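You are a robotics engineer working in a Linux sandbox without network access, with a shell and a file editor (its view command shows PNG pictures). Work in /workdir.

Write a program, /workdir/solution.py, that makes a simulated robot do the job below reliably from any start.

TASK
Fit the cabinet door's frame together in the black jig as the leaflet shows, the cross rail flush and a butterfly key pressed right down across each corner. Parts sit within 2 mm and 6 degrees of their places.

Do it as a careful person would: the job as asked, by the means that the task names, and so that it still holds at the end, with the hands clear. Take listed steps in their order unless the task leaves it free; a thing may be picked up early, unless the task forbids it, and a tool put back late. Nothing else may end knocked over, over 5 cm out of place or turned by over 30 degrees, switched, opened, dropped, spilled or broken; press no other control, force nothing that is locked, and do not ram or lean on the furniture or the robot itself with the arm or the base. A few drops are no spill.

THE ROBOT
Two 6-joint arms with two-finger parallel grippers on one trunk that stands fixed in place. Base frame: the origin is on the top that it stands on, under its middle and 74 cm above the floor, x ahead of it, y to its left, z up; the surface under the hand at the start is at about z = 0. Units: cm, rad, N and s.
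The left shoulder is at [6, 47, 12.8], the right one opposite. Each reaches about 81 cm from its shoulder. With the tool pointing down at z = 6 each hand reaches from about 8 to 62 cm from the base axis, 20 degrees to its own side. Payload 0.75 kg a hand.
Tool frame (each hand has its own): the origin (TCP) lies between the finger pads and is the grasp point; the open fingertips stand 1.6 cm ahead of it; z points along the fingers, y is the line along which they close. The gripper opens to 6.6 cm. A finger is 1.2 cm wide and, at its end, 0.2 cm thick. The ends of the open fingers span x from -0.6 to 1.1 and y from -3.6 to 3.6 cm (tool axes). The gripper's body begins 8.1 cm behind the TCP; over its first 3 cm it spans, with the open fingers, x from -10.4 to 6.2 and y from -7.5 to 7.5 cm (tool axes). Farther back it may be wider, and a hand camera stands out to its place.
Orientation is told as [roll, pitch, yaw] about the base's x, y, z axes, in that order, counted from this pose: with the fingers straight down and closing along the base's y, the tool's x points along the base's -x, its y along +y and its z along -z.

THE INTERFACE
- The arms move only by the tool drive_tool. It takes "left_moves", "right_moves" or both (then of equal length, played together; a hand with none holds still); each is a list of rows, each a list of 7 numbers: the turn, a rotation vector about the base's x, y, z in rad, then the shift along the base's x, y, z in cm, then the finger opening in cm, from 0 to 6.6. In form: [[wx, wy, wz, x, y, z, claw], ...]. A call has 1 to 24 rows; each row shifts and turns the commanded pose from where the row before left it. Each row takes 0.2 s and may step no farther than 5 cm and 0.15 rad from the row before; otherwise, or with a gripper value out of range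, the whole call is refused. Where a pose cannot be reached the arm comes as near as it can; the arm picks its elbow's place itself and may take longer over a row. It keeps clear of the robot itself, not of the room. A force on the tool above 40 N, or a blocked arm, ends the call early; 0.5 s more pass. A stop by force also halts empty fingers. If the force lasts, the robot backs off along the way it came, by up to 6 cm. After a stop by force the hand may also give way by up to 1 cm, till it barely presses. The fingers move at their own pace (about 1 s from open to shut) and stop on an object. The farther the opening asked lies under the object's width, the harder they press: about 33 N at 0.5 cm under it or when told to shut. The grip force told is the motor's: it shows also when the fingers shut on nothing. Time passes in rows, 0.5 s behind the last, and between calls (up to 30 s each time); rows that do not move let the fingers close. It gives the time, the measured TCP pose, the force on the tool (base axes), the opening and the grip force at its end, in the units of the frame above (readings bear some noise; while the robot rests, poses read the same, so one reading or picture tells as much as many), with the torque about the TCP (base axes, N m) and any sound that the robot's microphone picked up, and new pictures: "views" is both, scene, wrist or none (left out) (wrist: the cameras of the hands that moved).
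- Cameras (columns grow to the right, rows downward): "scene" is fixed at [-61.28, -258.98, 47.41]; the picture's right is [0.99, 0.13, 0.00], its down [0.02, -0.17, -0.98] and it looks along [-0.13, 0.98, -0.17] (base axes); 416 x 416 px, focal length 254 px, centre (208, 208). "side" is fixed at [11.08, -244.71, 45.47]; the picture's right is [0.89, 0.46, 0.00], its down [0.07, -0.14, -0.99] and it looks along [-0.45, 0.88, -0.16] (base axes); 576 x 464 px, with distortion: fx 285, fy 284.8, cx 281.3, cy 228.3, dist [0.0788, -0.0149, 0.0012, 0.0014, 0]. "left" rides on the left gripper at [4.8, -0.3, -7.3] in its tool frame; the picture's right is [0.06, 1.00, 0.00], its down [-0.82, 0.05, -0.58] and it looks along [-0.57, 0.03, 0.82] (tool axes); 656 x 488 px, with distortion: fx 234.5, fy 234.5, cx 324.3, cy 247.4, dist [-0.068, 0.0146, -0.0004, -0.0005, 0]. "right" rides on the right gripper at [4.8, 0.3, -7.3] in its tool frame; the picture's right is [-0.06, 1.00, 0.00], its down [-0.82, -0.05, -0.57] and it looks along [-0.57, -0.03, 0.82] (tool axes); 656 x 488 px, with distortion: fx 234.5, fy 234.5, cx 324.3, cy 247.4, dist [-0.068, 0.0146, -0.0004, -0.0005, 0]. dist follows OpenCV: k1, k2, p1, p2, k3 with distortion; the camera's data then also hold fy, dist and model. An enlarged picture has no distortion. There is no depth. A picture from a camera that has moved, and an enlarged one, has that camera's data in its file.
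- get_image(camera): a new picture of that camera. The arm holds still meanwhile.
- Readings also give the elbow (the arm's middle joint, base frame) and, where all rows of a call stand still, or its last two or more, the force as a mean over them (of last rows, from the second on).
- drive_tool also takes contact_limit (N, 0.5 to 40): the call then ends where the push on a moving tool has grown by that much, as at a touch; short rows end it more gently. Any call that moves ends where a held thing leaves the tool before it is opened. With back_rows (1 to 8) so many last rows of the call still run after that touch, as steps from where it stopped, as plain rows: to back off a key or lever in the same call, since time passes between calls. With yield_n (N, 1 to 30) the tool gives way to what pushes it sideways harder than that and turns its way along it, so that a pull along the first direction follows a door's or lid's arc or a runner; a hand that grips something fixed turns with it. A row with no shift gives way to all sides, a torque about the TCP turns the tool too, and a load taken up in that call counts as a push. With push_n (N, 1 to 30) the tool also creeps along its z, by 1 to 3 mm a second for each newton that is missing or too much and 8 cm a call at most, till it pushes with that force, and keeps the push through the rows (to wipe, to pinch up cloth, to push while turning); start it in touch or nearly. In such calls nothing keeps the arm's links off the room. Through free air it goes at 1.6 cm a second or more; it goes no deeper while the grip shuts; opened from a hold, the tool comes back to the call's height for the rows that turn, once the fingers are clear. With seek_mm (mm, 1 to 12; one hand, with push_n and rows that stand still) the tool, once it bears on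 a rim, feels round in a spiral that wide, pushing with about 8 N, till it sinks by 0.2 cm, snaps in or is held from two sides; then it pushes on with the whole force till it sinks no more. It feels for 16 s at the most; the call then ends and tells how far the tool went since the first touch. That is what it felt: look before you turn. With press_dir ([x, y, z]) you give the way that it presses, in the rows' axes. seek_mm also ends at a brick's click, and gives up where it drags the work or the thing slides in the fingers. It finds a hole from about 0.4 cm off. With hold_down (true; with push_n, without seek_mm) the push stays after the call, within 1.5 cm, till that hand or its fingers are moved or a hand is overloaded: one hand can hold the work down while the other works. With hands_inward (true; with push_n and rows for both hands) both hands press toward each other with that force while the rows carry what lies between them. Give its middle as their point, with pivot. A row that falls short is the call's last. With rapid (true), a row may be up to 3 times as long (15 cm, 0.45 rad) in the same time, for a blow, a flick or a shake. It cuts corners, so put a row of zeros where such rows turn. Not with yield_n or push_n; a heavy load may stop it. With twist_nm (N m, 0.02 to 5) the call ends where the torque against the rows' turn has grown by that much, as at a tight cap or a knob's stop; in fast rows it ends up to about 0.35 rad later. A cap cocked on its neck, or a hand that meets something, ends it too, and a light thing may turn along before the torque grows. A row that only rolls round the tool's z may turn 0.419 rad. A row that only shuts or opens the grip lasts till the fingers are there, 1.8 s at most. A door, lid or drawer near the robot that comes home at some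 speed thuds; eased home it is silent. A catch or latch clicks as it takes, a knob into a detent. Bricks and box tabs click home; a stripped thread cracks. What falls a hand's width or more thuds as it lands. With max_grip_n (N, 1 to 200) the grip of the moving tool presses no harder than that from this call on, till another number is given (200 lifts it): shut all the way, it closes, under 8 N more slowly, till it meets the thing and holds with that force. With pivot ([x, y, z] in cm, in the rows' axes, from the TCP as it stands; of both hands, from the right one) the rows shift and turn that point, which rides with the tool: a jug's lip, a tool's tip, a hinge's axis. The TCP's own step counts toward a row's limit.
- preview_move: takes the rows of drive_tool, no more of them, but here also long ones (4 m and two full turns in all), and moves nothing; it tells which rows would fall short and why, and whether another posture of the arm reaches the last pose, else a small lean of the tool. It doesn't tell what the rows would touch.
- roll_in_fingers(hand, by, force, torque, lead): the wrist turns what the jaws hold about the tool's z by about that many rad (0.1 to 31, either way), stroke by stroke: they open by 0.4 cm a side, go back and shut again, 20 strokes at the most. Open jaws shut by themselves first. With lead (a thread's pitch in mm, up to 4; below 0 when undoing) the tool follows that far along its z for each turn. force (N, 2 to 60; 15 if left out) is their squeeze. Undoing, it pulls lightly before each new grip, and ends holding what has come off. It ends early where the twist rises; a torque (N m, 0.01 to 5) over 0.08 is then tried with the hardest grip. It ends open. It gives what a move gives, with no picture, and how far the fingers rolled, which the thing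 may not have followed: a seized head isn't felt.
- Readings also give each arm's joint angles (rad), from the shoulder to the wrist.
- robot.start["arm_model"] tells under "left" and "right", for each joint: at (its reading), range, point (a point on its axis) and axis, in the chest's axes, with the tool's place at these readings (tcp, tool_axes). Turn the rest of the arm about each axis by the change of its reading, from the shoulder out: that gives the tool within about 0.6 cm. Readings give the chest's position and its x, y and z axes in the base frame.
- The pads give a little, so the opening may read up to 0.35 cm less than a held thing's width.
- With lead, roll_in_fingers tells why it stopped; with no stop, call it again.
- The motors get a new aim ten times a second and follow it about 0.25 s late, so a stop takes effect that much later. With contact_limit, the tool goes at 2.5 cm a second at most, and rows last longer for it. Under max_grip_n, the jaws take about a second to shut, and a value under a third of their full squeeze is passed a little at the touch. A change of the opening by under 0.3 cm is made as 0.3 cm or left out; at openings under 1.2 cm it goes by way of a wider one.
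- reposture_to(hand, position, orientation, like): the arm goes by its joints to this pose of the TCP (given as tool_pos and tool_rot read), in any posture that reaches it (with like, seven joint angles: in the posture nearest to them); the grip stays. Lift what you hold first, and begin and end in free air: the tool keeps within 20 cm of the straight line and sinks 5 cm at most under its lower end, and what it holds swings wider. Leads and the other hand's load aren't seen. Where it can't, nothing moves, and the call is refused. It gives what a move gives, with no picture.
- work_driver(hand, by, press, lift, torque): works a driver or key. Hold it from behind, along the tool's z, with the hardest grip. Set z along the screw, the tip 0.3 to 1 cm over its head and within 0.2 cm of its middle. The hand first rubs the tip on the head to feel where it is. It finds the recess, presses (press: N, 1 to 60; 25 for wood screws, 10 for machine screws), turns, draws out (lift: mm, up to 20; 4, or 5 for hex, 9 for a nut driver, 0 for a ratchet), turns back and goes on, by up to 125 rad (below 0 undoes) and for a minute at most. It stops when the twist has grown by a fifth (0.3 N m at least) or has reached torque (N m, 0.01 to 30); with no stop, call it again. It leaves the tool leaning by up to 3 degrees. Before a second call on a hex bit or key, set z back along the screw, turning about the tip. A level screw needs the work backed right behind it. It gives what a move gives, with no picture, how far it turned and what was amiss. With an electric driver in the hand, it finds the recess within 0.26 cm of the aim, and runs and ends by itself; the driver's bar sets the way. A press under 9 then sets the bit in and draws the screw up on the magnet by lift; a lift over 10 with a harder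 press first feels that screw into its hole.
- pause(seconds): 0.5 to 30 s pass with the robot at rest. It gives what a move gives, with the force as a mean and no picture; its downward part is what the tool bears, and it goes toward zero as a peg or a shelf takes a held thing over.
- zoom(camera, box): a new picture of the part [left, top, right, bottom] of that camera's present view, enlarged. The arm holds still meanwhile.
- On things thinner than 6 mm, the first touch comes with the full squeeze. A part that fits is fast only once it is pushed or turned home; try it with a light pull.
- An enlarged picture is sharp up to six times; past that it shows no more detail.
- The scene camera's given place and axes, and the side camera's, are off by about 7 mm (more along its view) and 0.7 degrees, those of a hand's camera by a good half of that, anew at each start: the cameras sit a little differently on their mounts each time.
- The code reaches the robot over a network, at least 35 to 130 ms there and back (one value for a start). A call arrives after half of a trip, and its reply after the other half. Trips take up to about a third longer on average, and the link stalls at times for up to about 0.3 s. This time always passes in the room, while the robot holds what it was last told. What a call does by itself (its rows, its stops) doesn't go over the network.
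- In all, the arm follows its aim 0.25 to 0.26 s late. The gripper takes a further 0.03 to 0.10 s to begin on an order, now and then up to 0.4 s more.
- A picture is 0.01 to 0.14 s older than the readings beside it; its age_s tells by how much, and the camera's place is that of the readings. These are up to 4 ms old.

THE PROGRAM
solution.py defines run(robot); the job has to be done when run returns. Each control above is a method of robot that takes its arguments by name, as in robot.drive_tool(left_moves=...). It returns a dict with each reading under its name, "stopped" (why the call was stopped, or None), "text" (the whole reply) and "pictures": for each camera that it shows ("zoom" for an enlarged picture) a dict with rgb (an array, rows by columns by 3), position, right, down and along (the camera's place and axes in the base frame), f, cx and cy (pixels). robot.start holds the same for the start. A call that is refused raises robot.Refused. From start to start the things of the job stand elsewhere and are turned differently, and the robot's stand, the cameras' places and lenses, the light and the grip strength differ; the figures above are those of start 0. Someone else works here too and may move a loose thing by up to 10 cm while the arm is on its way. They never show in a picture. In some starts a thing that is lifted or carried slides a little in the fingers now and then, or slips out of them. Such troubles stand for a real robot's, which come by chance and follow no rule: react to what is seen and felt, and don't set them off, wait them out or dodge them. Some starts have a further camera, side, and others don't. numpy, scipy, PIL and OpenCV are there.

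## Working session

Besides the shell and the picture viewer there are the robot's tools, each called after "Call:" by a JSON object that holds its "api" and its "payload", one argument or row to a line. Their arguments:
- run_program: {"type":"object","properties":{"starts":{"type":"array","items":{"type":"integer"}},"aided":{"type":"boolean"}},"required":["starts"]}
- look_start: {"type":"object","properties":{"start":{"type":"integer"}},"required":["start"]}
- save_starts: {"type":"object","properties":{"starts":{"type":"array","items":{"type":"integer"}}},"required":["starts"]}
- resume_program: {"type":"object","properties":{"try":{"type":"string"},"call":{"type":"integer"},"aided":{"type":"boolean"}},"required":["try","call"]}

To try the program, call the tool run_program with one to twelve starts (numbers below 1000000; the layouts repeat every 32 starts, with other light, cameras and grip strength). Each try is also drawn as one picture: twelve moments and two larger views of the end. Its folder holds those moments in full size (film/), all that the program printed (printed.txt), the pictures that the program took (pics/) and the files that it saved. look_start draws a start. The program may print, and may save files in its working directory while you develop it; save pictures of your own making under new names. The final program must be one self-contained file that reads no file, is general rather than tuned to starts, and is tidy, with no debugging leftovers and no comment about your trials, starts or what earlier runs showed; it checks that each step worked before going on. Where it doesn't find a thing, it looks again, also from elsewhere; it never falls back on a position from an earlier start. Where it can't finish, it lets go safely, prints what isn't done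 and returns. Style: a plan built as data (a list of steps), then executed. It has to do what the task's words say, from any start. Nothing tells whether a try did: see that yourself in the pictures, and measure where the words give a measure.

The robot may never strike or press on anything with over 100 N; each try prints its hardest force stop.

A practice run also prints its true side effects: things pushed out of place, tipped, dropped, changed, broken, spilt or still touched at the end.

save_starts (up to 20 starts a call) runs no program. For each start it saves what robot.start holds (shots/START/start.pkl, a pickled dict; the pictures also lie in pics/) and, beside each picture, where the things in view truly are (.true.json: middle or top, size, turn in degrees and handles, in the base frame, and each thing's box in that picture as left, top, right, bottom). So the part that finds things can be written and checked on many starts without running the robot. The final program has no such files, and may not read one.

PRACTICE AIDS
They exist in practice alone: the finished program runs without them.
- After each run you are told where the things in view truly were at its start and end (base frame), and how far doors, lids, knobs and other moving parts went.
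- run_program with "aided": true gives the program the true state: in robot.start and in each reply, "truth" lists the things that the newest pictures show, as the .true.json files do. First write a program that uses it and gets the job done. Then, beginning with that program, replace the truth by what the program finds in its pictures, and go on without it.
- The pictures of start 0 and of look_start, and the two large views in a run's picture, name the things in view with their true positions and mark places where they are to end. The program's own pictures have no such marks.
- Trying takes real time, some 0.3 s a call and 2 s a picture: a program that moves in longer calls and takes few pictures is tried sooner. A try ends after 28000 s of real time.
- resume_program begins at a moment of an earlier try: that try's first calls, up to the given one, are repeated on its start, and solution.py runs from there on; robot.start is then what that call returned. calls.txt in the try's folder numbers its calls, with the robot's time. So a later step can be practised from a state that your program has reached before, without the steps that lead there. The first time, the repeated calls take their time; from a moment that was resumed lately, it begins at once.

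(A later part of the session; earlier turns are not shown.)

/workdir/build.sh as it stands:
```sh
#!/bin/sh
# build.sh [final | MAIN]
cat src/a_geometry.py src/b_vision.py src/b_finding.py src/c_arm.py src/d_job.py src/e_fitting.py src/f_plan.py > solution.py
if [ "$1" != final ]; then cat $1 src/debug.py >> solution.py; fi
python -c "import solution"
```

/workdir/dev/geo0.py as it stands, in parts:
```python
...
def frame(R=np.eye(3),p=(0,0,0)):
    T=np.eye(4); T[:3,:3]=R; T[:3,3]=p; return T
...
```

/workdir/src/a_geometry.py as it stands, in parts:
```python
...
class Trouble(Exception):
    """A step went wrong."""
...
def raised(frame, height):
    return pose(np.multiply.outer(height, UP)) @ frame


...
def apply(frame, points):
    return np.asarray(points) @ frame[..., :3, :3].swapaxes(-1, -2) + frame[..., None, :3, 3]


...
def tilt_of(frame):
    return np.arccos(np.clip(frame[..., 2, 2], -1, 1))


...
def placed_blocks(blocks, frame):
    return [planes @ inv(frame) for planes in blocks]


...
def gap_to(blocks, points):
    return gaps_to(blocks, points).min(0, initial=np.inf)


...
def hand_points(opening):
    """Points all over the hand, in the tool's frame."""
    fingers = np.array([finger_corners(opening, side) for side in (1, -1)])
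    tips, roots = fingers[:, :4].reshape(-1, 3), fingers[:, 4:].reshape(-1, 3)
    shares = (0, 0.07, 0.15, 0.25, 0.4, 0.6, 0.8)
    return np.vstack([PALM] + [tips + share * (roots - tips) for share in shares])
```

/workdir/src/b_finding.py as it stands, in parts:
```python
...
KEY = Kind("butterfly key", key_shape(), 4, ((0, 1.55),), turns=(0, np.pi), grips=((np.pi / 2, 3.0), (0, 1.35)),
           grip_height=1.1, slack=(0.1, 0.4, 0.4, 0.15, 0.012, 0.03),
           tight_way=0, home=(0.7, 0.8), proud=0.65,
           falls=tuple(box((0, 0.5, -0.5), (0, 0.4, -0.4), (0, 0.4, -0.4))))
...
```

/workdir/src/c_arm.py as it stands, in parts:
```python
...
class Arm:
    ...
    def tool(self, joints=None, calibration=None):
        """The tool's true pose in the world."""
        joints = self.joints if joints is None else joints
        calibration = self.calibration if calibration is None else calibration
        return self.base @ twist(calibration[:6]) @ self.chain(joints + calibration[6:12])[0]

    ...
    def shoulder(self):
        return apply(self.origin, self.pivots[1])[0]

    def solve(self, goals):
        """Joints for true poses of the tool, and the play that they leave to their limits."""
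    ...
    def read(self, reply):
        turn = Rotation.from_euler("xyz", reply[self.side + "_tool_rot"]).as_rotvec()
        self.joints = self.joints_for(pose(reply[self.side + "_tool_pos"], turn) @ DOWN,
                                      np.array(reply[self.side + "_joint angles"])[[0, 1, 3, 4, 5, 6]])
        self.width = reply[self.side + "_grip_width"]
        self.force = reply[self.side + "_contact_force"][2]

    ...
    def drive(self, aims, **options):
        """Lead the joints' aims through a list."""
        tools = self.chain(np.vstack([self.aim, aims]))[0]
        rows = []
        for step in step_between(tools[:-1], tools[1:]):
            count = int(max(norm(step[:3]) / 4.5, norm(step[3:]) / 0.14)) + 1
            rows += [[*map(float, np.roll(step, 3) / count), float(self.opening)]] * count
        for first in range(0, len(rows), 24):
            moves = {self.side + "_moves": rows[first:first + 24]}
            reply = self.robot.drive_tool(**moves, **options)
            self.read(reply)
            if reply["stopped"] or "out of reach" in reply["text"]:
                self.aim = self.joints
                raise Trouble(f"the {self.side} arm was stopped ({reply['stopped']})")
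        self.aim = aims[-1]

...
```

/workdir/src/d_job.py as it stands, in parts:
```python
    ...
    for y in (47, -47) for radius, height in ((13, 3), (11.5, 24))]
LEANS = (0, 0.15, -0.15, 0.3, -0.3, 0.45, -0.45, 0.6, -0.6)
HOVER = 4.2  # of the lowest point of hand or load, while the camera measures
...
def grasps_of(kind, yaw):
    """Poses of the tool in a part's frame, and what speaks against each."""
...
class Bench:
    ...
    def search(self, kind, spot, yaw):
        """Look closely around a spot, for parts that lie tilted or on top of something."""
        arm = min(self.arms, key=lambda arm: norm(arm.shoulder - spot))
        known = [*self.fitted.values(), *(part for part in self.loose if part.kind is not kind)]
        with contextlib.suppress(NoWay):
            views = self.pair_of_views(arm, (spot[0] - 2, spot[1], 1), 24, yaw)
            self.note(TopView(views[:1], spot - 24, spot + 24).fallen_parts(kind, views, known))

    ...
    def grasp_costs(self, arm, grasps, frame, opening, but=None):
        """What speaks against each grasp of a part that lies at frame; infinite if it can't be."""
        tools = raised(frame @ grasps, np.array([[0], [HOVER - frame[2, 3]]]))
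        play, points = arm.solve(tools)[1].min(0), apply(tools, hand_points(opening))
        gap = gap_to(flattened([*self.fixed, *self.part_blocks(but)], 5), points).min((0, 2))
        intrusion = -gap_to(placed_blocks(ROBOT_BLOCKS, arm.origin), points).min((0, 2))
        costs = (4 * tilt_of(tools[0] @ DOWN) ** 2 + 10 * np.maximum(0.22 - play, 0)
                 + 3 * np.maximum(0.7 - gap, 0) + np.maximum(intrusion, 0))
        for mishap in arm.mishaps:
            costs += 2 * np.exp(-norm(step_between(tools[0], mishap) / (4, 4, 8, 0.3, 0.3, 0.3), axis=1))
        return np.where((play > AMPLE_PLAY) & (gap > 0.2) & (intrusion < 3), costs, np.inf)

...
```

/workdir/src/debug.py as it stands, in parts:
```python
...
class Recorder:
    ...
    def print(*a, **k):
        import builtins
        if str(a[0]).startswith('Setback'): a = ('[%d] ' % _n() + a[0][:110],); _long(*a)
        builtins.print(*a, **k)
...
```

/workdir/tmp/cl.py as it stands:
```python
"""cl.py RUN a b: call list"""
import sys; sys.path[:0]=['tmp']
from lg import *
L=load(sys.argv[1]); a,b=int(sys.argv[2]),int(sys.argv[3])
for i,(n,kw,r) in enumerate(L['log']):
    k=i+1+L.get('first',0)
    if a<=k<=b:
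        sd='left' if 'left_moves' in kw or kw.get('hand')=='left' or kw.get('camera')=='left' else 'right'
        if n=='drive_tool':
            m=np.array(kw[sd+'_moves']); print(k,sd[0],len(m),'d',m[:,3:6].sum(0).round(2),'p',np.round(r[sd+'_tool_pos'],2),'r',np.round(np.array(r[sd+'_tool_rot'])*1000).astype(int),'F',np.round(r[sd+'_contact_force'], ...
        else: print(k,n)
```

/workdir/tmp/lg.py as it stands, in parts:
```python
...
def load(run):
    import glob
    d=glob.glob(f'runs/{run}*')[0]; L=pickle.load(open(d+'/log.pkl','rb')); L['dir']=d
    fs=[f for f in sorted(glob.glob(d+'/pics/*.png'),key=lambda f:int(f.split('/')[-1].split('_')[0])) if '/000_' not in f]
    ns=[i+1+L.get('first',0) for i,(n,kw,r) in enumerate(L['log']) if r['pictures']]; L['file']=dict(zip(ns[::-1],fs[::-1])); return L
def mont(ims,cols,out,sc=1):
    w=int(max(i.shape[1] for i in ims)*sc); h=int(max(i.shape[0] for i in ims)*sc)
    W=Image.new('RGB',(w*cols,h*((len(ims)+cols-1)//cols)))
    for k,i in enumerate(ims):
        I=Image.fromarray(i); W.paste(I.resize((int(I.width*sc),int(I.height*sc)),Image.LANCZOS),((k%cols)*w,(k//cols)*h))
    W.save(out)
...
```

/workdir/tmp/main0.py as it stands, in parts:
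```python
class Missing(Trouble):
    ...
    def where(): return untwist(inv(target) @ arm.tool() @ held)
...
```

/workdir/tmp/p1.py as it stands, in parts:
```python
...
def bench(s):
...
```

```bash
cd /workdir && ./build.sh && cat > tmp/pv.py <<'E'
import sys,pickle,re; sys.path[:0]=['.']
import numpy as np, solution as S
out=pickle.load(open('runs/042_start7/prev.pkl','rb'))
rows=[]
for i,(goal,q,gap,t) in enumerate(out):
    body="robot's body" in t; other=('short' in t) and not body
    m=re.search(r"row (\d): the arm would meet the robot's body; short by ([\d.]+)",t)
    P=S.apply(goal,S.hand_points(4.4))
    near=i<300
    if near:
        r=np.hypot(P[:,0]-6,P[:,1]+47); k=np.where(P[:,2]<24,r,99).argmin(); 
        rows.append((gap,body,other,m.group(1,2) if m else '',r[k],P[k,2],S.hand_points(4.4)[k], S.tilt_of(goal@S.DOWN)))
rows.sort(key=lambda r:r[0])
for r in rows[::2]: print('%.2f'%r[0],int(r[1]),int(r[2]),r[3],'r %.1f z %.1f'%r[4:6],r[6].round(1),'%.2f'%r[7])
print([ (round(g,1),int("robot's body" in t)) for _,_,g,t in sorted(out[300:],key=lambda o:o[2])])
E
python tmp/pv.py
```

```text
-4.48 1 0 ('5', '7.3') r 6.2 z 10.4 [-2.5  7.5 -7.5] 0.48
-4.41 1 0 ('5', '2.5') r 6.5 z 16.0 [-10.4   2.2 -13. ] 0.04
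-4.34 1 0 ('5', '1.3') r 6.6 z 16.0 [  1.8   7.5 -11. ] 0.55
-4.31 1 0 ('5', '2.3') r 6.7 z 15.4 [ 4.  -7.5 -7.5] 0.68
-4.28 1 0 ('5', '4.3') r 6.4 z 10.8 [ 4.   7.5 -7.5] 0.28
-4.18 1 0 ('5', '2.9') r 6.8 z 13.5 [  4.   -7.5 -11. ] 0.04
-4.17 0 0  r 6.5 z 10.3 [-10.4  -2.2  -7.2] 0.05
-4.14 1 0 ('5', '1.5') r 6.7 z 18.2 [ -2.5  -7.5 -11. ] 0.10
-4.10 0 0  r 6.8 z 10.6 [-10.4  -2.2  -7.2] 0.08
-4.09 1 0 ('5', '2.0') r 6.5 z 9.4 [  4.   -7.5 -11. ] 0.59
-4.07 1 0 ('5', '3.3') r 6.8 z 10.1 [-2.5  7.5 -7.5] 0.01
-4.05 0 0  r 6.6 z 13.4 [-10.4   2.2  -7.2] 0.41
-4.03 1 0 ('5', '5.0') r 7.1 z 14.6 [-10.4  -2.2  -7.2] 0.69
-3.98 1 0 ('5', '3.8') r 6.7 z 15.0 [-2.5 -7.5 -7.5] 0.63
-3.96 1 0 ('5', '3.9') r 7.2 z 8.6 [ 4.   7.5 -7.5] 0.30
-3.95 1 0 ('5', '3.2') r 6.7 z 12.0 [  4.    7.5 -11. ] 0.29
-3.94 1 0 ('5', '3.6') r 7.2 z 10.5 [ 4.   7.5 -7.5] 0.64
-3.94 1 0 ('5', '1.4') r 7.2 z 11.2 [ -2.5  -7.5 -11. ] 0.44
-3.92 0 0  r 6.7 z 18.0 [  4.    7.5 -11. ] 0.13
-3.88 1 0 ('5', '3.5') r 7.1 z 18.4 [-10.4   2.2  -7.2] 0.42
-3.86 1 0 ('5', '5.3') r 6.8 z 10.2 [-2.5  7.5 -7.5] 0.57
-3.81 1 0 ('5', '2.9') r 7.1 z 13.3 [  4.    7.5 -11. ] 0.07
-3.79 1 0 ('5', '2.7') r 7.0 z 21.8 [-10.4   2.2 -13. ] 0.12
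-3.76 1 0 ('5', '2.2') r 7.0 z 11.9 [-10.4  -2.2  -7.2] 0.22
-3.75 1 0 ('5', '4.4') r 7.4 z 10.8 [ 4.   7.5 -7.5] 0.48
-3.69 1 0 ('5', '3.9') r 7.3 z 13.6 [ -2.5   7.5 -11. ] 0.44
-3.68 1 0 ('5', '3.8') r 6.9 z 23.3 [ -4.   -4.  -21.3] 0.11
-3.67 0 0  r 7.2 z 12.1 [-10.4  -2.2  -7.2] 0.24
-3.65 0 0  r 7.1 z 9.9 [-10.4   2.2  -7.2] 0.01
-3.55 1 0 ('5', '1.2') r 7.3 z 10.9 [ 6.2  2.2 -7.2] 0.22
-3.54 1 0 ('5', '3.0') r 7.4 z 13.5 [  4.   -7.5 -11. ] 0.03
-3.48 0 0  r 7.2 z 18.2 [-10.4   2.2  -7.2] 0.38
-3.43 1 0 ('5', '3.2') r 7.3 z 13.5 [  4.   -7.5 -11. ] 0.03
-3.39 1 0 ('5', '1.4') r 7.3 z 14.2 [-10.4  -2.2  -7.2] 0.58
-3.33 1 0 ('5', '3.5') r 7.4 z 10.8 [ 4.   7.5 -7.5] 0.28
-3.30 1 0 ('5', '3.5') r 7.5 z 10.3 [-2.5 -7.5 -7.5] 0.54
-3.26 0 0  r 7.8 z 11.5 [ 4.   7.5 -9.2] 0.75
-3.24 1 0 ('5', '3.1') r 7.6 z 9.8 [ 1.8 -7.5 -7.5] 0.13
-3.19 1 0 ('5', '3.1') r 7.5 z 19.6 [-10.4  -2.2  -7.2] 0.69
-3.18 1 0 ('5', '3.5') r 7.5 z 9.8 [-2.5  7.5 -7.5] 0.69
-3.16 0 0  r 7.6 z 20.1 [  6.2  -2.2 -13. ] 0.07
-3.14 1 0 ('5', '1.9') r 7.6 z 12.7 [  4.    7.5 -11. ] 0.19
-3.12 0 0  r 7.9 z 15.3 [  6.2  -2.2 -13. ] 0.05
-3.09 0 0  r 7.8 z 16.3 [ -2.5  -7.5 -11. ] 0.42
-3.06 1 0 ('5', '2.1') r 8.2 z 11.8 [-0.3 -7.5 -9.2] 0.19
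-3.04 1 0 ('5', '3.2') r 7.7 z 13.6 [  1.8   7.5 -11. ] 0.04
-3.03 1 0 ('5', '1.2') r 8.0 z 13.2 [ -2.5  -7.5 -11. ] 0.12
-3.01 1 0 ('5', '3.4') r 7.7 z 9.2 [-0.3  7.5 -7.5] 0.39
-2.97 1 0 ('5', '2.7') r 8.2 z 8.6 [ 1.8  7.5 -9.2] 0.67
-2.95 0 0  r 7.9 z 15.5 [-10.4   2.2 -13. ] 0.01
-2.90 1 0 ('5', '3.3') r 7.7 z 9.6 [-2.5 -7.5 -7.5] 0.74
-2.88 1 0 ('5', '1.8') r 7.8 z 15.1 [-2.5 -7.5 -7.5] 0.60
-2.87 1 0 ('5', '1.6') r 8.2 z 11.9 [ -2.5   7.5 -11. ] 0.34
-2.86 0 0  r 8.1 z 18.2 [  4.   -7.5 -11. ] 0.09
-2.82 0 0  r 8.1 z 16.6 [  1.8   7.5 -11. ] 0.47
-2.80 1 0 ('5', '2.4') r 8.1 z 8.7 [ 1.8 -7.5 -9.2] 0.66
-2.77 1 0 ('5', '2.9') r 8.0 z 13.9 [  4.    7.5 -11. ] 0.08
-2.71 1 0 ('5', '2.0') r 8.0 z 10.1 [-2.5  7.5 -7.5] 0.01
-2.65 0 0  r 8.0 z 16.3 [ -2.5  -7.5 -11. ] 0.43
-2.60 1 0 ('5', '2.6') r 8.5 z 9.2 [ 1.8  7.5 -7.5] 0.63
-2.58 1 0 ('5', '0.9') r 8.1 z 17.0 [-2.5 -7.5 -9.2] 0.44
-2.54 0 0  r 8.1 z 13.6 [-10.4  -2.2  -7.2] 0.45
-2.51 1 0 ('5', '2.1') r 8.3 z 10.7 [ 6.2  2.2 -7.2] 0.18
-2.47 1 0 ('5', '2.4') r 8.2 z 13.1 [ -2.5   7.5 -11. ] 0.13
-2.44 1 0 ('5', '2.9') r 8.2 z 11.2 [ 6.2 -2.2 -7.2] 0.33
-2.43 1 0 ('5', '5.4') r 8.5 z 1.3 [ 0.9 -2.4  1.6] 0.69
-2.39 0 0  r 8.2 z 11.4 [-10.4   2.2  -7.2] 0.16
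-2.38 1 0 ('5', '2.2') r 8.6 z 10.8 [ 4.   7.5 -7.5] 0.42
-2.33 0 0  r 8.5 z 15.4 [-2.5  7.5 -7.5] 0.16
-2.30 1 0 ('5', '0.9') r 8.9 z 10.8 [ -2.5  -7.5 -11. ] 0.48
-2.23 1 0 ('5', '2.5') r 8.6 z 11.7 [  1.8   7.5 -11. ] 0.68
-2.20 1 0 ('5', '0.5') r 8.9 z 13.1 [  4.   -7.5 -11. ] 0.11
-2.19 1 0 ('5', '4.9') r 8.7 z 14.8 [-10.4   2.2  -7.2] 0.79
-2.17 0 0  r 8.8 z 18.1 [  4.    7.5 -11. ] 0.11
-2.15 0 0  r 8.5 z 18.1 [-10.4  -2.2  -7.2] 0.37
-2.08 1 0 ('5', '3.3') r 8.7 z 13.3 [-10.4   2.2  -7.2] 0.39
-2.07 0 0  r 8.6 z 10.4 [ 6.2  2.2 -7.2] 0.11
-2.01 1 0 ('5', '0.8') r 8.8 z 13.2 [  4.    7.5 -11. ] 0.10
-1.92 0 0  r 8.8 z 18.1 [  4.    7.5 -11. ] 0.11
-1.89 0 0  r 8.8 z 11.8 [-10.4  -2.2  -7.2] 0.21
-1.86 0 0  r 8.8 z 17.7 [  4.    7.5 -11. ] 0.18
-1.84 0 0  r 9.5 z 15.4 [ 4.   7.5 -7.5] 0.67
-1.80 0 0  r 9.2 z 10.8 [ 4.   7.5 -7.5] 0.42
-1.78 0 0  r 9.2 z 13.1 [-2.5 -7.5 -9.2] 0.63
-1.66 0 0  r 9.0 z 19.1 [-10.4  -2.2  -7.2] 0.55
-1.58 1 0 ('5', '1.9') r 9.5 z 10.2 [-2.5  7.5 -7.5] 0.57
-1.54 1 0 ('5', '1.1') r 9.8 z 8.6 [-0.3 -7.5 -7.5] 0.52
-1.49 0 0  r 9.1 z 17.3 [ -2.5  -7.5 -11. ] 0.28
-1.48 0 0  r 9.2 z 10.5 [-10.4   2.2  -7.2] 0.06
-1.45 0 0  r 9.5 z 14.1 [-10.4  -2.2  -7.2] 0.54
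-1.38 0 0  r 9.6 z 15.4 [ 6.2  0.  -7.2] 0.11
-1.34 1 0 ('5', '2.6') r 9.9 z 10.2 [ 4.  -7.5 -7.5] 0.72
-1.30 0 0  r 9.4 z 20.2 [  6.2  -2.2 -13. ] 0.06
-1.29 1 0 ('5', '1.0') r 10.0 z 10.3 [ 4.  -7.5 -7.5] 0.69
-1.26 0 0  r 10.0 z 18.2 [ -2.5   7.5 -11. ] 0.12
-1.16 1 0 ('5', '0.4') r 9.5 z 11.3 [ 6.2 -2.2 -7.2] 0.36
-1.13 0 0  r 9.5 z 10.2 [-10.4   2.2  -7.2] 0.04
-1.01 1 0 ('5', '2.1') r 10.2 z 14.6 [-10.4  -2.2  -7.2] 0.67
-0.94 0 0  r 9.7 z 10.8 [ 4.  -7.5 -7.5] 0.32
-0.92 0 0  r 11.1 z 1.3 [0.9 2.4 1.6] 0.57
-0.91 0 0  r 9.8 z 15.5 [ 4.   7.5 -7.5] 0.64
-0.88 0 0  r 11.2 z 1.4 [0.9 2.4 1.6] 0.74
-0.86 0 0  r 10.2 z 11.9 [-2.5  7.5 -9.2] 0.50
-0.82 0 0  r 10.1 z 14.1 [-10.4  -2.2  -7.2] 0.54
-0.79 0 0  r 10.2 z 13.3 [  1.8   7.5 -11. ] 0.15
-0.76 0 0  r 10.4 z 10.1 [-0.3 -7.5 -7.5] 0.03
-0.70 0 0  r 10.7 z 15.5 [-2.5 -7.5 -7.5] 0.21
-0.69 0 0  r 10.0 z 10.5 [ 4.  -7.5 -7.5] 0.12
-0.64 1 0 ('5', '1.5') r 10.4 z 6.3 [ 0.9 -2.2  1.6] 0.59
-0.61 0 0  r 10.2 z 15.4 [-2.5 -7.5 -7.5] 0.17
-0.57 0 0  r 10.5 z 18.5 [  4.    7.5 -11. ] 0.04
-0.55 0 0  r 10.6 z 16.2 [ 6.2 -2.2 -7.2] 0.34
-0.40 0 0  r 10.6 z 15.1 [-2.5 -7.5 -7.5] 0.62
-0.39 0 0  r 10.9 z 9.9 [-0.3 -7.5 -7.5] 0.28
-0.36 0 0  r 10.8 z 15.1 [  6.2  -2.2 -13. ] 0.08
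-0.31 0 0  r 10.4 z 10.5 [ 4.  -7.5 -7.5] 0.15
-0.21 0 0  r 10.9 z 10.3 [ 4.   7.5 -7.5] 0.70
-0.20 0 0  r 10.7 z 16.1 [ 6.2 -2.2 -7.2] 0.30
-0.11 0 0  r 10.6 z 10.8 [ 4.   7.5 -7.5] 0.41
-0.06 0 0  r 10.7 z 14.0 [-10.4  -2.2  -7.2] 0.53
-0.02 1 0 ('5', '0.4') r 10.7 z 14.7 [-2.5 -7.5 -7.5] 0.72
0.05 0 0  r 11.0 z 10.8 [ 6.2 -2.2 -7.2] 0.21
0.09 0 0  r 10.8 z 13.5 [  4.    7.5 -11. ] 0.03
0.13 0 0  r 11.0 z 15.1 [-0.3 -7.5 -7.5] 0.03
0.16 0 0  r 10.8 z 15.2 [-2.5 -7.5 -7.5] 0.58
0.23 0 0  r 10.9 z 15.4 [-2.5  7.5 -7.5] 0.15
0.28 0 0  r 12.3 z 10.7 [ 4.  -7.5 -7.5] 0.51
0.29 0 0  r 11.0 z 13.7 [  4.    7.5 -11. ] 0.55
0.34 0 0  r 11.5 z 14.6 [-10.4   2.2  -7.2] 0.66
0.39 0 0  r 11.9 z 10.8 [ 4.  -7.5 -7.5] 0.33
0.44 0 0  r 11.3 z 10.0 [-2.5 -7.5 -7.5] 0.65
0.44 0 0  r 11.5 z 10.6 [ 4.  -7.5 -7.5] 0.60
0.50 0 0  r 11.2 z 10.5 [ 4.  -7.5 -7.5] 0.14
0.54 0 0  r 11.5 z 19.3 [-10.4  -2.2  -7.2] 0.60
0.55 0 0  r 11.3 z 10.8 [ 4.  -7.5 -7.5] 0.28
0.57 0 0  r 11.3 z 15.4 [ 4.  -7.5 -7.5] 0.66
0.64 0 0  r 11.4 z 10.5 [-2.5 -7.5 -7.5] 0.21
0.68 0 0  r 11.5 z 6.4 [0.9 2.2 1.6] 0.71
0.85 0 0  r 11.5 z 15.5 [-2.5 -7.5 -7.5] 0.32
0.87 0 0  r 11.8 z 14.4 [-10.4   2.2  -7.2] 0.63
1.14 0 0  r 12.3 z 6.4 [0.9 2.4 1.6] 0.74
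1.16 0 0  r 11.8 z 19.0 [-10.4   2.2  -7.2] 0.53
1.24 0 0  r 12.1 z 15.3 [ 4.  -7.5 -7.5] 0.71
1.29 0 0  r 11.9 z 16.5 [ 6.2  2.2 -7.2] 0.52
1.41 0 0  r 12.1 z 10.7 [ 4.  -7.5 -7.5] 0.25
1.61 0 0  r 12.9 z 15.3 [ 4.  -7.5 -7.5] 0.71
1.63 0 0  r 13.5 z 11.4 [ 6.2  2.2 -7.2] 0.44
1.87 0 0  r 12.5 z 15.7 [ 4.  -7.5 -7.5] 0.51
1.93 0 0  r 12.6 z 10.5 [ 4.  -7.5 -7.5] 0.62
2.40 0 0  r 13.0 z 14.4 [-10.4  -2.2  -7.2] 0.61
[(np.float64(-4.3), 0), (np.float64(-4.2), 1), (np.float64(-4.2), 0), (np.float64(-3.9), 0), (np.float64(-3.7), 0), (np.float64(-3.7), 0), (np.float64(-3.6), 0), (np.float64(-3.6), 1), (np.float64(-3.5), 0), (np.float64(-3.5), 0), (np.float64(-3.5), 0), (np.float64(-3.4), 0), (np.float64(-3.4), 1), (np.float64(-3.3), 0), (np.float64(-3.3), 1), (np.float64(-3.3), 1), (np.float64(-3.0), 0), (np.float64(-3.0), 0), (np.float64(-3.0), 0), (np.float64(-2.8), 0), (np.float64(-2.8), 0), (np.float64(-2.8), 0), (np.float64(-2.7), 1), (np.float64(-2.6), 0), (np.float64(-2.6), 0), (np.float64(-2.5), 0), (np.float64(-2.5), 0), (np.float64(-2.5), 1), (np.float64(-2.5), 0), (np.float64(-2.4), 0), (np.float64(-2.4), 0), (np.float64(-2.4), 0), (np.float64(-2.4), 0), (np.float64(-2.4), 0), (np.float64(-2.2), 0), (np.float64(-2.2), 0), (np.float64(-2.2), 0), (np.float64(-2.1), 1), (np.float64(-2.0), 0), (np.float64(-2.0), 0), (np.float64(-1.9), 0), (np.float64(-1.8), 0), (np.float64(-1.8), 0), (np.float64(-1.8), 1), (np.float64(-1.7), 1), (np.float64(-1.7), 0), (np.float64(-1.7), 0), (np.float64(-1.6), 1), (np.float64(-1.6), 0), (np.float64(-1.6), 0), (np.float64(-1.6), 0), (np.float64(-1.6), 1), (np.float64(-1.6), 1), (np.float64(-1.6), 0), (np.float64(-1.6), 0), (np.float64(-1.5), 0), (np.float64(-1.5), 1), (np.float64(-1.5), 0), (np.float64(-1.4), 0), (np.float64(-1.4), 0),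 (np.float64(-1.1), 0), (np.float64(-1.0), 0), (np.float64(-1.0), 0), (np.float64(-1.0), 0), (np.float64(-0.9), 0), (np.float64(-0.8), 0), (np.float64(-0.7), 0), (np.float64(-0.6), 0), (np.float64(-0.6), 0), (np.float64(-0.6), 0), (np.float64(-0.5), 0), (np.float64(-0.4), 0), (np.float64(-0.3), 0), (np.float64(-0.3), 0), (np.float64(-0.2), 0), (np.float64(-0.1), 0), (np.float64(0.2), 0), (np.float64(0.2), 0), (np.float64(0.3), 0), (np.float64(0.3), 0), (np.float64(0.4), 0), (np.float64(0.4), 0), (np.float64(0.5), 0), (np.float64(0.5), 0), (np.float64(0.5), 0), (np.float64(0.5), 0), (np.float64(0.5), 0), (np.float64(0.5), 0), (np.float64(0.6), 0), (np.float64(0.7), 0), (np.float64(0.8), 0), (np.float64(0.8), 0), (np.float64(0.9), 0), (np.float64(1.0), 0), (np.float64(1.0), 0), (np.float64(1.1), 0), (np.float64(1.1), 0), (np.float64(1.1), 0), (np.float64(1.2), 0), (np.float64(1.2), 0), (np.float64(1.3), 0), (np.float64(1.3), 0), (np.float64(1.4), 0), (np.float64(1.4), 0), (np.float64(1.5), 0), (np.float64(1.6), 0), (np.float64(1.7), 0), (np.float64(1.8), 0), (np.float64(1.8), 0), (np.float64(2.0), 0), (np.float64(2.0), 0), (np.float64(2.0), 0), (np.float64(2.0), 0), (np.float64(2.0), 0), (np.float64(2.0), 0), (np.float64(2.2), 0), (np.float64(2.3), 0), (np.float64(2.3), 0), (np.float64(2.4), 0), (np.float64(2.5), 0)]
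```

```bash
cd /workdir && python tmp/jl3.py 040_start5 238 248; python tmp/cl.py 040_start5 243 247; cat tmp/jl3.py tmp/s2.py tmp/lg.py
```

```text
[ 1.183  0.919  0.746 -0.284  1.369 -1.911] [[-53.06   -3.189  -8.274 -17.596  -6.46   -0.003]
 [ 27.57   -7.815 -20.277   6.622 -18.797   0.011]
 [  0.    -59.543 -32.08   -5.456  -1.977  -0.001]]
238 n 2 z 4.36 daim    0    2    8 | moved    0    0    1   -1   -1    1 | lag   -3  -13    4   -4    5    1 | tau [ 0.3 -2.2 -1.7]
239 n 2 z 4.20 daim    0    2    8 | moved    2   -2    9   -4   -9    4 | lag   -5   -9    3   -1   14   -3 | tau [-0.  -0.9 -0. ]
240 n 2 z 4.20 daim    0    2    9 | moved    0    0    0    0    0    0 | lag   -5   -7   11   -6    2    4 | tau [ 0.6 -3.8 -2.5]
241 n11 z 4.06 daim    0    1    4 | moved    2   -3   13   -7  -15    2 | lag   -7   -2    3    2   22    1 | tau [-0.  -3.4 -2.2]
242 n 2 z 3.97 daim    0    3    9 | moved    3    0    4  -10   -5   10 | lag  -10    1    7    4   12    2 | tau [ 1.  -6.6 -5.9]
243 n11 z 3.93 daim    0    2    5 | moved    2   -2    5   -5   -5    2 | lag  -12    4    7    0   19    3 | tau [ 1.2 -5.9 -4.6]
244 n11 z 3.45 daim    0    2    5 | moved    5    7    4  -10   -4   24 | lag  -18   -1    7    4   20  -17 | tau [ 2.3 -5.2 -4.7]
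245 n 2 z 3.47 daim    0    0    0 | moved    0    0    1   -2   -1    1 | lag  -18   -1    7    6   21  -18 | tau [-0.6  0.3  0.3]
247 n 2 z 3.35 daim    0    0    0 | moved    0    0   -1    3    0    0 | lag    0  -11  -14   -4   -1   -3 | tau [-1.3  2.3  4.5]
248 n 7 z 9.81 daim    1  -18 -184 | moved    1  -25 -167    5  179  -58 | lag    1   -4  -31    2    6   -5 | tau [-1.1  2.1  4.1]
243 r 11 d [ 0.08 -0.22 -0.22] p [33.48  6.21  3.93] r [  -5  326 3140] F [2.  8.3 9. ] w 3.92  
244 r 11 d [ 0.08 -0.11 -0.22] p [33.32  6.22  3.45] r [  -2  332 3126] F [ 0.4 10.3  6.8] w 3.92  
245 r 2 d [0. 0. 0.] p [33.34  6.22  3.47] r [  -2  334 3126] F [ 0.5 -1.3 -0.4] w 5.22  
246 reposture_to
247 r 2 d [0. 0. 0.] p [33.12  5.84  3.35] r [  21  321 3130] F [ -6.6 -17.5  -1.2] w 6.41  
"""jl3.py RUN a b side: aims and joints"""
import sys; sys.path[:0]=['tmp']
from lg import *; import solution as S
def trace(run):
    L=load(run); st=dict(L['start']); st['pictures']=pickle.load(open('shots/0/start.pkl','rb'))['pictures']
    R=type('R',(),dict(start=st)); arms={s:S.Arm(R,s) for s in ('left','right')}; out=[]
    for a in arms.values(): a.cmd=a.chain(a.joints)[0]
    for i,(n,kw,r) in enumerate(L['log']):
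        k=i+1+L.get('first',0)
        if n=='reposture_to':
            a=arms[kw['hand']]; a.read(r); a.cmd=S.pose(kw['position'],S.Rotation.from_euler('xyz',kw['orientation']).as_rotvec())@S.DOWN; a.aim=a.joints_for(a.cmd,a.joints)
        if n!='drive_tool': continue
        a=arms['right' if 'right_moves' in kw else 'left']; q0,a0=a.joints,a.aim; aims=[a.aim]
        for m in kw[a.side+'_moves']:
            c=a.cmd.copy(); c[:3,:3]=S.pose(turn=m[:3])[:3,:3]@c[:3,:3]; c[:3,3]+=m[3:6]; a.cmd=c; aims.append(a.joints_for(c,aims[-1]))
        a.aim=aims[-1]; a.read(r); T,J=a.chain(a.joints)
        tau=J.T@np.r_[r[a.side+'_contact_force'],np.array(r[a.side+'_torque'])*100]/100
        out.append(dict(k=k,side=a.side,n=len(aims)-1,q=a.joints,aim=a.aim,dq=a.joints-q0,da=a.aim-a0,tau=tau,J=J,T=T,w=a.width,F=np.array(r[a.side+'_contact_force']),aims=np.array(aims)))
    return out
if __name__=='__main__':
    a,b=int(sys.argv[2]),int(sys.argv[3]); f=lambda v:' '.join('%4d'%x for x in np.round(v*1e3))
    for d in trace(sys.argv[1]):
        if a<=d['k']<=b:
            if d['k']==a: print(d['q'],d['J'][:3])
            print(d['k'],'n%2d'%d['n'],'z %.2f'%d['T'][2,3],'daim',f(d['da'][:3]),'| moved',f(d['dq']),'| lag',f(d['aim']-d['q']),'| tau',d['tau'][:3].round(1))
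import sys; sys.path[:0]=['tmp']
from jl3 import *
run=sys.argv[1]; D=trace(run); L=load(run)
st=dict(L['start']); st['pictures']=pickle.load(open('shots/0/start.pkl','rb'))['pictures']
for d in D:
    r=L['log'][d['k']-1][2]
    if 'out of reach' in r['text']:
        A=S.Arm(type('R',(),dict(start=st)),d['side']); import re; row=int(re.search(r'can: row (\d+)',r['text'])[1]); print(d['k'],d['n'],row)
        for q in (d['aims'][row-1],d['aims'][row],d['aims'][-1],d['q']):
            T=A.chain(q)[0]; P=S.apply(T,S.hand_points(4.4)); rr=np.hypot(*(P[:,:2]-A.pivots[1,:2]).T); i=rr.argmin()
            print('  q',q.round(2),'tcp',T[:3,3].round(1),'nearest',rr[i].round(1),'z',P[i,2].round(1),S.hand_points(4.4)[i].round(1))
import pickle,sys,numpy as np
sys.path.insert(0,'.')
from PIL import Image
np.set_printoptions(precision=3,suppress=True,linewidth=200)
def load(run):
    import glob
    d=glob.glob(f'runs/{run}*')[0]; L=pickle.load(open(d+'/log.pkl','rb')); L['dir']=d
    fs=[f for f in sorted(glob.glob(d+'/pics/*.png'),key=lambda f:int(f.split('/')[-1].split('_')[0])) if '/000_' not in f]
    ns=[i+1+L.get('first',0) for i,(n,kw,r) in enumerate(L['log']) if r['pictures']]; L['file']=dict(zip(ns[::-1],fs[::-1])); return L
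def mont(ims,cols,out,sc=1):
    w=int(max(i.shape[1] for i in ims)*sc); h=int(max(i.shape[0] for i in ims)*sc)
    W=Image.new('RGB',(w*cols,h*((len(ims)+cols-1)//cols)))
    for k,i in enumerate(ims):
        I=Image.fromarray(i); W.paste(I.resize((int(I.width*sc),int(I.height*sc)),Image.LANCZOS),((k%cols)*w,(k//cols)*h))
    W.save(out)
def thaw(S,L,d):
    v=S.View.__new__(S.View); import cv2
    v.rgb=np.array(Image.open(L['file'][d['n']]).convert('RGB'))
    m=d['meta']; v.image=cv2.GaussianBlur(v.rgb.astype(np.float32),(0,0),.7); v.focal=m['f']; v.centre=np.array([m['cx'],m['cy']])-.5
    v.distortion=m.get('dist',np.zeros(5)); v.width=d['width']; v.tool=d['tool']; v.camera=d['camera']; v.eye=v.camera[:3,3]; v.joints=d['joints']; v.n=d['n']; v.cam=d['cam']; v.meta=m; v.arm=type('A',(),dict(side=d['side']))
    return v
def truths(L):
    th={}
    for r in [L['start']]+[r for _,_,r in L['log']]:
        t=r.get('truth')
        if not t: continue
        for x in (t['things'] if isinstance(t,dict) and 'things' in t else t): th[(x['name'],tuple(x['centre']))]=x
    return list(th.values())
def draw(S,v,shape,frame,screens=(),im=None,col=(0,255,0)):
    import cv2
    im=v.rgb.copy() if im is None else im
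    p,a,f,_=shape.edges_from(S.apply(S.inv(frame),v.eye)[0]); P=S.apply(frame,p[f]); P=P[v.shows(P,screens)]
    for u in v.project(P): cv2.circle(im,tuple(np.round(u*16).astype(int)),12,col,-1,cv2.LINE_AA,4)
    return im
```

```bash
cd /workdir && python - <<'E'
import re
p='src/d_job.py'; s=open(p).read()
s=s.replace("LEANS = (0, 0.15, -0.15, 0.3, -0.3, 0.45, -0.45, 0.6, -0.6)","LEANS = np.arange(-5, 6) * 0.15")
s=s.replace("+ 3 * np.maximum(0.7 - gap, 0) + np.maximum(intrusion, 0))","+ 3 * np.maximum(0.7 - gap, 0) + 3 * np.maximum(intrusion, 0))")
s=s.replace("(intrusion < 3)","(intrusion < 2)")
open(p,'w').write(s)
p='src/c_arm.py'; s=open(p).read()
s=s.replace("""                self.aim = self.joints
                raise Trouble(f"the {self.side} arm was stopped""","""                self.aim = self.joints
                self.mishaps.append(self.tool(aims[-1]))
                raise Trouble(f"the {self.side} arm was stopped""")
open(p,'w').write(s)
E
./build.sh && (python tmp/p1.py $(seq 0 15) > tmp/o1.txt & python tmp/p1.py $(seq 16 31) > tmp/o2.txt; wait; cat tmp/o1.txt tmp/o2.txt)
```

```text
0 [37. -3.] 5s sander 6.7 L2.0// L0.4/ ~R1.0 L0.0 R0.0 L1.5// R2.8/// R2.1// R0.0 R0.7//
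1 [31.  0.] 6s sander 9.0 L0.5/ L0.3 ~R1.0 L0.0 R0.0 L0.0 R2.7/// R2.6/// R0.0 R0.2/
2 [ 36. -25.] 5s sander 8.8 R0.3 R0.3 R0.0 R0.0 ~L1.0 R0.0 R0.0 R0.0 R0.0 R1.6///
3 [31.  0.] 5s sander 5.8 L0.5/ L0.3 ~R1.0 L0.0 R0.0 L0.0 R2.7/// R2.6/// R1.6/// none
4 [36. -5.] 4s sander 4.7 L2.2// L0.4/ R2.3// R0.0 L1.9// R2.3/// R1.2/ R0.0 R0.0
5 [36. -5.] 4s sander 9.0 L2.2// L0.4/ R2.3// R0.0 L1.9// R2.3/// R1.2/ R0.0 R0.7//
6 [ 36. -15.] 7s sander 9.0 R3.1// L2.4// R0.0 R0.0 ~L1.0 R0.0 R0.5/ R0.0 R0.0 R2.4///
7 [36. -5.] 22s sander 6.9 L2.1// L0.4/ R2.4// R0.0 L1.8// R2.3/// R1.2/ R0.0 R5.2///
8 [31.  0.] 7s sander 4.4 L0.5/ L0.3 ~R1.0 L0.0 R0.0 L1.3// R2.7/// R2.6/// R2.8/// ~R2.3// R0.0
9 [32. -4.] 4s sander 9.0 L1.2// L0.3 R2.1// R0.0 L1.9/// R1.8/// R1.0/ R0.6 none
10 [36.  0.] 6s sander 4.9 L1.2// L0.3 ~R1.0 L0.0 R0.0 L0.4/ ~R1.0 L0.0 ~R1.0 L0.0 R0.7// none
11 [36. -5.] 4s sander 8.9 L2.2// L0.4/ R2.3// R0.0 L1.9// R2.3/// R1.2/ R0.0 R0.7
12 [27.  1.] 4s sander 9.0 L0.3 L0.3 ^R1.0 L0.0 R0.0 L0.0 R2.4/// R2.0// none none
13 [31.  0.] 6s sander 3.1 L0.5/ L0.3 ~R1.0 L0.0 R0.0 L0.0 R2.7/// R2.6/// R0.0 R0.2/
14 [36. -5.] 34s sander 8.1 L2.2// L0.4/ R2.3// R0.0 L1.9// R2.3/// R1.2/ ^R2.2// R0.4/ none
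15 [31.  0.] 5s sander 4.1 L0.5/ L0.3 ~R1.0 L0.0 R0.0 L0.0 R2.7/// R2.6/// none none
16 [31.  0.] 3s sander 5.6 L0.5/ L0.3 L0.2/ R0.0 L0.0 R2.7/// R3.0/// R0.0 none
17 [36. -5.] 22s sander 6.5 L2.2// L0.4/ R2.3// R0.0 L1.9// R2.3/// R1.2/ ~R2.6/// R0.0 none
18 [36.  0.] 4s sander 6.3 L1.2// L0.3 L0.2/ R0.0 L0.4/ ~R1.0 L0.0 ~R2.1// L0.0 none none
19 [ 36. -10.] 9s sander 9.0 ~L1.5 R0.3 ~L1.5 R0.3 R0.6/ R0.0 ~L1.0 R0.0 R1.2// R0.0 R0.0 R0.2/
20 [ 36. -15.] 6s sander 5.6 R1.9// L2.2// R0.0 R0.0 ~L1.0 R0.0 R0.4/ R0.0 R0.0 R0.0
21 [31.  0.] 5s sander 9.0 L0.5/ L0.3 ~R1.1 L0.0 R0.0 L0.0 R2.7/// R2.6/// none none
22 [26. -4.] 5s sander 6.9 L0.7/ L0.3 R1.3/ R0.0 L0.4/ R1.0// R0.3/ R0.0 R0.0
23 [32.  2.] 6s sander 5.6 L0.4/ L0.3 ~R1.0 L0.0 R0.0 L0.0 ~R1.0 L0.0 ~R1.0 L0.0 R0.0 none
24 [36.  0.] 7s sander 5.2 L1.2// L0.3 ~R1.0 L0.0 R0.0 L0.4/ ~R1.0 L0.0 ~R1.0 L0.0 R0.0 R0.0
25 [36. -5.] 4s sander 6.2 L2.2// L0.4/ R2.3// R0.0 L1.9// R2.3/// R1.2/ R0.0 R0.0
26 [31.  0.] 5s sander 3.7 L0.5/ L0.3 ~R1.0 L0.0 R0.0 L0.0 R2.7/// R2.6/// R0.2/ none
27 [36.  0.] 4s sander 9.0 L1.2// L0.3 L0.0 R0.0 L0.4/ ~R1.0 L0.0 ~R1.0 L0.0 none none
28 [36.  0.] 7s sander 5.3 L1.2// L0.3 ~R1.0 L0.0 R0.0 L0.4/ ~R1.0 L0.0 ~R2.1// L0.0 R0.0 R0.0
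29 [31.  9.] 52s sander 9.0 L0.3 FAIL ~R1.0 L0.0 R0.0 L0.0 ~R1.0 L0.0 ~R1.0 L0.0 R0.8 none
30 [37. -2.] 51s sander 9.0 L1.8// FAIL ~R1.0 L0.0 R0.0 L1.1/ R3.3//// R2.9/// R0.0 none
31 [30. -7.] 4s sander 4.0 L1.6// L0.4/ R0.8/ R0.0 L1.7// R0.9// R0.2/ R0.0 R0.0
```

```bash
cd /workdir && cat > tmp/p3.py <<'E'
import sys; sys.path[:0]=['tmp']
from p1 import *
b,j=bench(7); arm=b.arms[1]
part=min([p for p in b.loose if p.kind is S.KEY],key=lambda p:np.linalg.norm(p.frame[:2,3]-arm.shoulder[:2]))
for yaw,span in S.KEY.grips:
    G,_=S.grasps_of(S.KEY,yaw); frame=part.frame
    tools=S.raised(frame@G,np.array([[0],[S.HOVER-frame[2,3]]])); q,play=arm.solve(tools); P=S.apply(tools,S.hand_points(span+1.4))
    intr=-S.gap_to(S.placed_blocks(S.ROBOT_BLOCKS,arm.origin),P).min((0,2)); c=b.grasp_costs(arm,G,frame,span+1.4,part)
    for k in range(len(G)): print('%.2f'%yaw,k//11,'%.2f'%S.LEANS[k%11],'play %.2f intr %.2f cost %.1f'%(play.min(0)[k],intr[k],c[k]),q[0,k].round(2))
print(arm.limits)
E
python tmp/p3.py
```

```text
1.57 0 -0.75 play 0.12 intr 1.10 cost 6.6 [-0.33  0.09  2.44  0.25  1.33 -2.94]
1.57 0 -0.60 play 0.17 intr 1.83 cost 7.5 [-0.29 -0.03  2.51  0.23  1.24 -2.89]
1.57 0 -0.45 play 0.23 intr 2.76 cost inf [-0.24 -0.16  2.58  0.21  1.14 -2.82]
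1.57 0 -0.30 play 0.32 intr 3.62 cost inf [-0.17 -0.29  2.65  0.17  1.05 -2.73]
1.57 0 -0.15 play 0.39 intr 4.26 cost inf [-0.07 -0.42  2.72  0.1   0.96 -2.59]
1.57 0 0.00 play 0.32 intr 3.85 cost inf [ 0.08 -0.54  2.79 -0.    0.89 -2.38]
1.57 0 0.15 play 0.26 intr 5.28 cost inf [ 0.28 -0.64  2.85 -0.17  0.85 -2.08]
1.57 0 0.30 play 0.20 intr 6.95 cost inf [ 0.56 -0.69  2.9  -0.38  0.86 -1.67]
1.57 0 0.45 play 0.16 intr 8.46 cost inf [ 0.88 -0.67  2.94 -0.57  0.94 -1.23]
1.57 0 0.60 play 0.14 intr 9.14 cost inf [ 1.18 -0.54  2.96 -0.68  1.03 -0.83]
1.57 0 0.75 play 0.14 intr 9.15 cost inf [ 1.41 -0.35  2.97 -0.73  1.09 -0.51]
1.57 1 -0.75 play 0.14 intr 9.24 cost inf [ 1.36 -0.4   2.97 -0.75  1.1   2.57]
1.57 1 -0.60 play 0.15 intr 9.11 cost inf [ 1.11 -0.58  2.96 -0.69  1.03  2.24]
1.57 1 -0.45 play 0.17 intr 8.81 cost inf [ 0.8  -0.68  2.93 -0.57  0.93  1.84]
1.57 1 -0.30 play 0.21 intr 7.69 cost inf [ 0.49 -0.69  2.89 -0.37  0.85  1.4 ]
1.57 1 -0.15 play 0.27 intr 6.04 cost inf [ 0.23 -0.62  2.84 -0.16  0.84  1.01]
1.57 1 0.00 play 0.33 intr 4.27 cost inf [ 0.04 -0.51  2.78  0.    0.88  0.72]
1.57 1 0.15 play 0.40 intr 2.93 cost inf [-0.09 -0.39  2.71  0.1   0.95  0.52]
1.57 1 0.30 play 0.47 intr 1.54 cost 5.0 [-0.18 -0.26  2.63  0.16  1.04  0.39]
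1.57 1 0.45 play 0.52 intr 1.19 cost 4.4 [-0.25 -0.13  2.56  0.2   1.13  0.31]
1.57 1 0.60 play 0.56 intr 1.15 cost 4.9 [-0.3  -0.    2.49  0.23  1.23  0.24]
1.57 1 0.75 play 0.61 intr 1.10 cost 5.5 [-0.33  0.12  2.42  0.24  1.32  0.2 ]
0.00 0 -0.75 play 0.17 intr 8.35 cost inf [-1.19 -0.34  2.93  0.73  1.1  -2.6 ]
0.00 0 -0.60 play 0.17 intr 8.43 cost inf [-0.97 -0.52  2.93  0.68  1.04 -2.3 ]
0.00 0 -0.45 play 0.19 intr 8.32 cost inf [-0.69 -0.63  2.91  0.57  0.94 -1.94]
0.00 0 -0.30 play 0.23 intr 7.88 cost inf [-0.39 -0.65  2.88  0.38  0.87 -1.52]
0.00 0 -0.15 play 0.27 intr 6.44 cost inf [-0.12 -0.61  2.83  0.17  0.84 -1.12]
0.00 0 0.00 play 0.33 intr 4.82 cost inf [ 0.08 -0.51  2.78 -0.    0.88 -0.81]
0.00 0 0.15 play 0.39 intr 3.59 cost inf [ 0.23 -0.4   2.71 -0.11  0.95 -0.59]
0.00 0 0.30 play 0.46 intr 2.31 cost inf [ 0.33 -0.27  2.64 -0.18  1.04 -0.45]
0.00 0 0.45 play 0.51 intr 1.02 cost 3.9 [ 0.41 -0.15  2.58 -0.23  1.13 -0.34]
0.00 0 0.60 play 0.56 intr 0.57 cost 3.1 [ 0.46 -0.02  2.51 -0.25  1.22 -0.27]
0.00 0 0.75 play 0.61 intr 0.52 cost 3.8 [ 0.5   0.11  2.44 -0.27  1.31 -0.22]
0.00 1 -0.75 play 0.14 intr 0.72 cost 5.2 [ 0.49  0.08  2.46 -0.28  1.32  2.91]
0.00 1 -0.60 play 0.20 intr 1.86 cost 7.3 [ 0.45 -0.05  2.52 -0.26  1.23  2.86]
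0.00 1 -0.45 play 0.27 intr 2.41 cost inf [ 0.39 -0.17  2.59 -0.23  1.14  2.78]
0.00 1 -0.30 play 0.38 intr 2.93 cost inf [ 0.31 -0.3   2.66 -0.19  1.04  2.68]
0.00 1 -0.15 play 0.38 intr 3.40 cost inf [ 0.2  -0.42  2.73 -0.12  0.96  2.52]
0.00 1 0.00 play 0.32 intr 4.11 cost inf [ 0.04 -0.53  2.79  0.    0.89  2.29]
0.00 1 0.15 play 0.26 intr 5.74 cost inf [-0.18 -0.62  2.84  0.18  0.85  1.96]
0.00 1 0.30 play 0.22 intr 7.27 cost inf [-0.45 -0.66  2.89  0.39  0.88  1.55]
0.00 1 0.45 play 0.19 intr 8.12 cost inf [-0.75 -0.61  2.92  0.56  0.95  1.14]
0.00 1 0.60 play 0.17 intr 8.35 cost inf [-1.02 -0.48  2.93  0.67  1.03  0.78]
0.00 1 0.75 play 0.18 intr 8.42 cost inf [-1.23 -0.3   2.93  0.72  1.09  0.49]
[[-3.054  3.054]
 [-1.815  1.222]
 [ 0.035  3.107]
 [-3.054  3.054]
 [-1.833  2.199]
 [-3.054  3.054]]
```

```bash
cd /workdir && cat > tmp/tv.py <<'E'
"""tv.py RUN a b: top view at z of base frame from the read camera poses"""
import sys; sys.path[:0]=['tmp']
from lg import *; import solution as S, cv2
L=load(sys.argv[1]); a,b=int(sys.argv[2]),int(sys.argv[3])
ims=[]
for k,f in sorted(L['file'].items()):
    if a<=k<=b:
        p=list(L['log'][k-1][2]['pictures'].items())[0]
        if p[0]=='right' and abs(p[1]['position'][0])<30: print(k,np.round(p[1]['position'])); ims.append(np.array(Image.open(f).convert('RGB')))
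mont(ims[:6],3,'tmp/a.png',0.8)
E
python tmp/tv.py 040_start7 45 72
```

```text
45 [27. -5. 31.]
57 [ 24. -11.  38.]
59 [ 19. -12.  37.]
61 [ 19. -28.  37.]
63 [ 26. -33.  38.]
69 [ 26. -60.  38.]
71 [ 19. -66.  37.]
```

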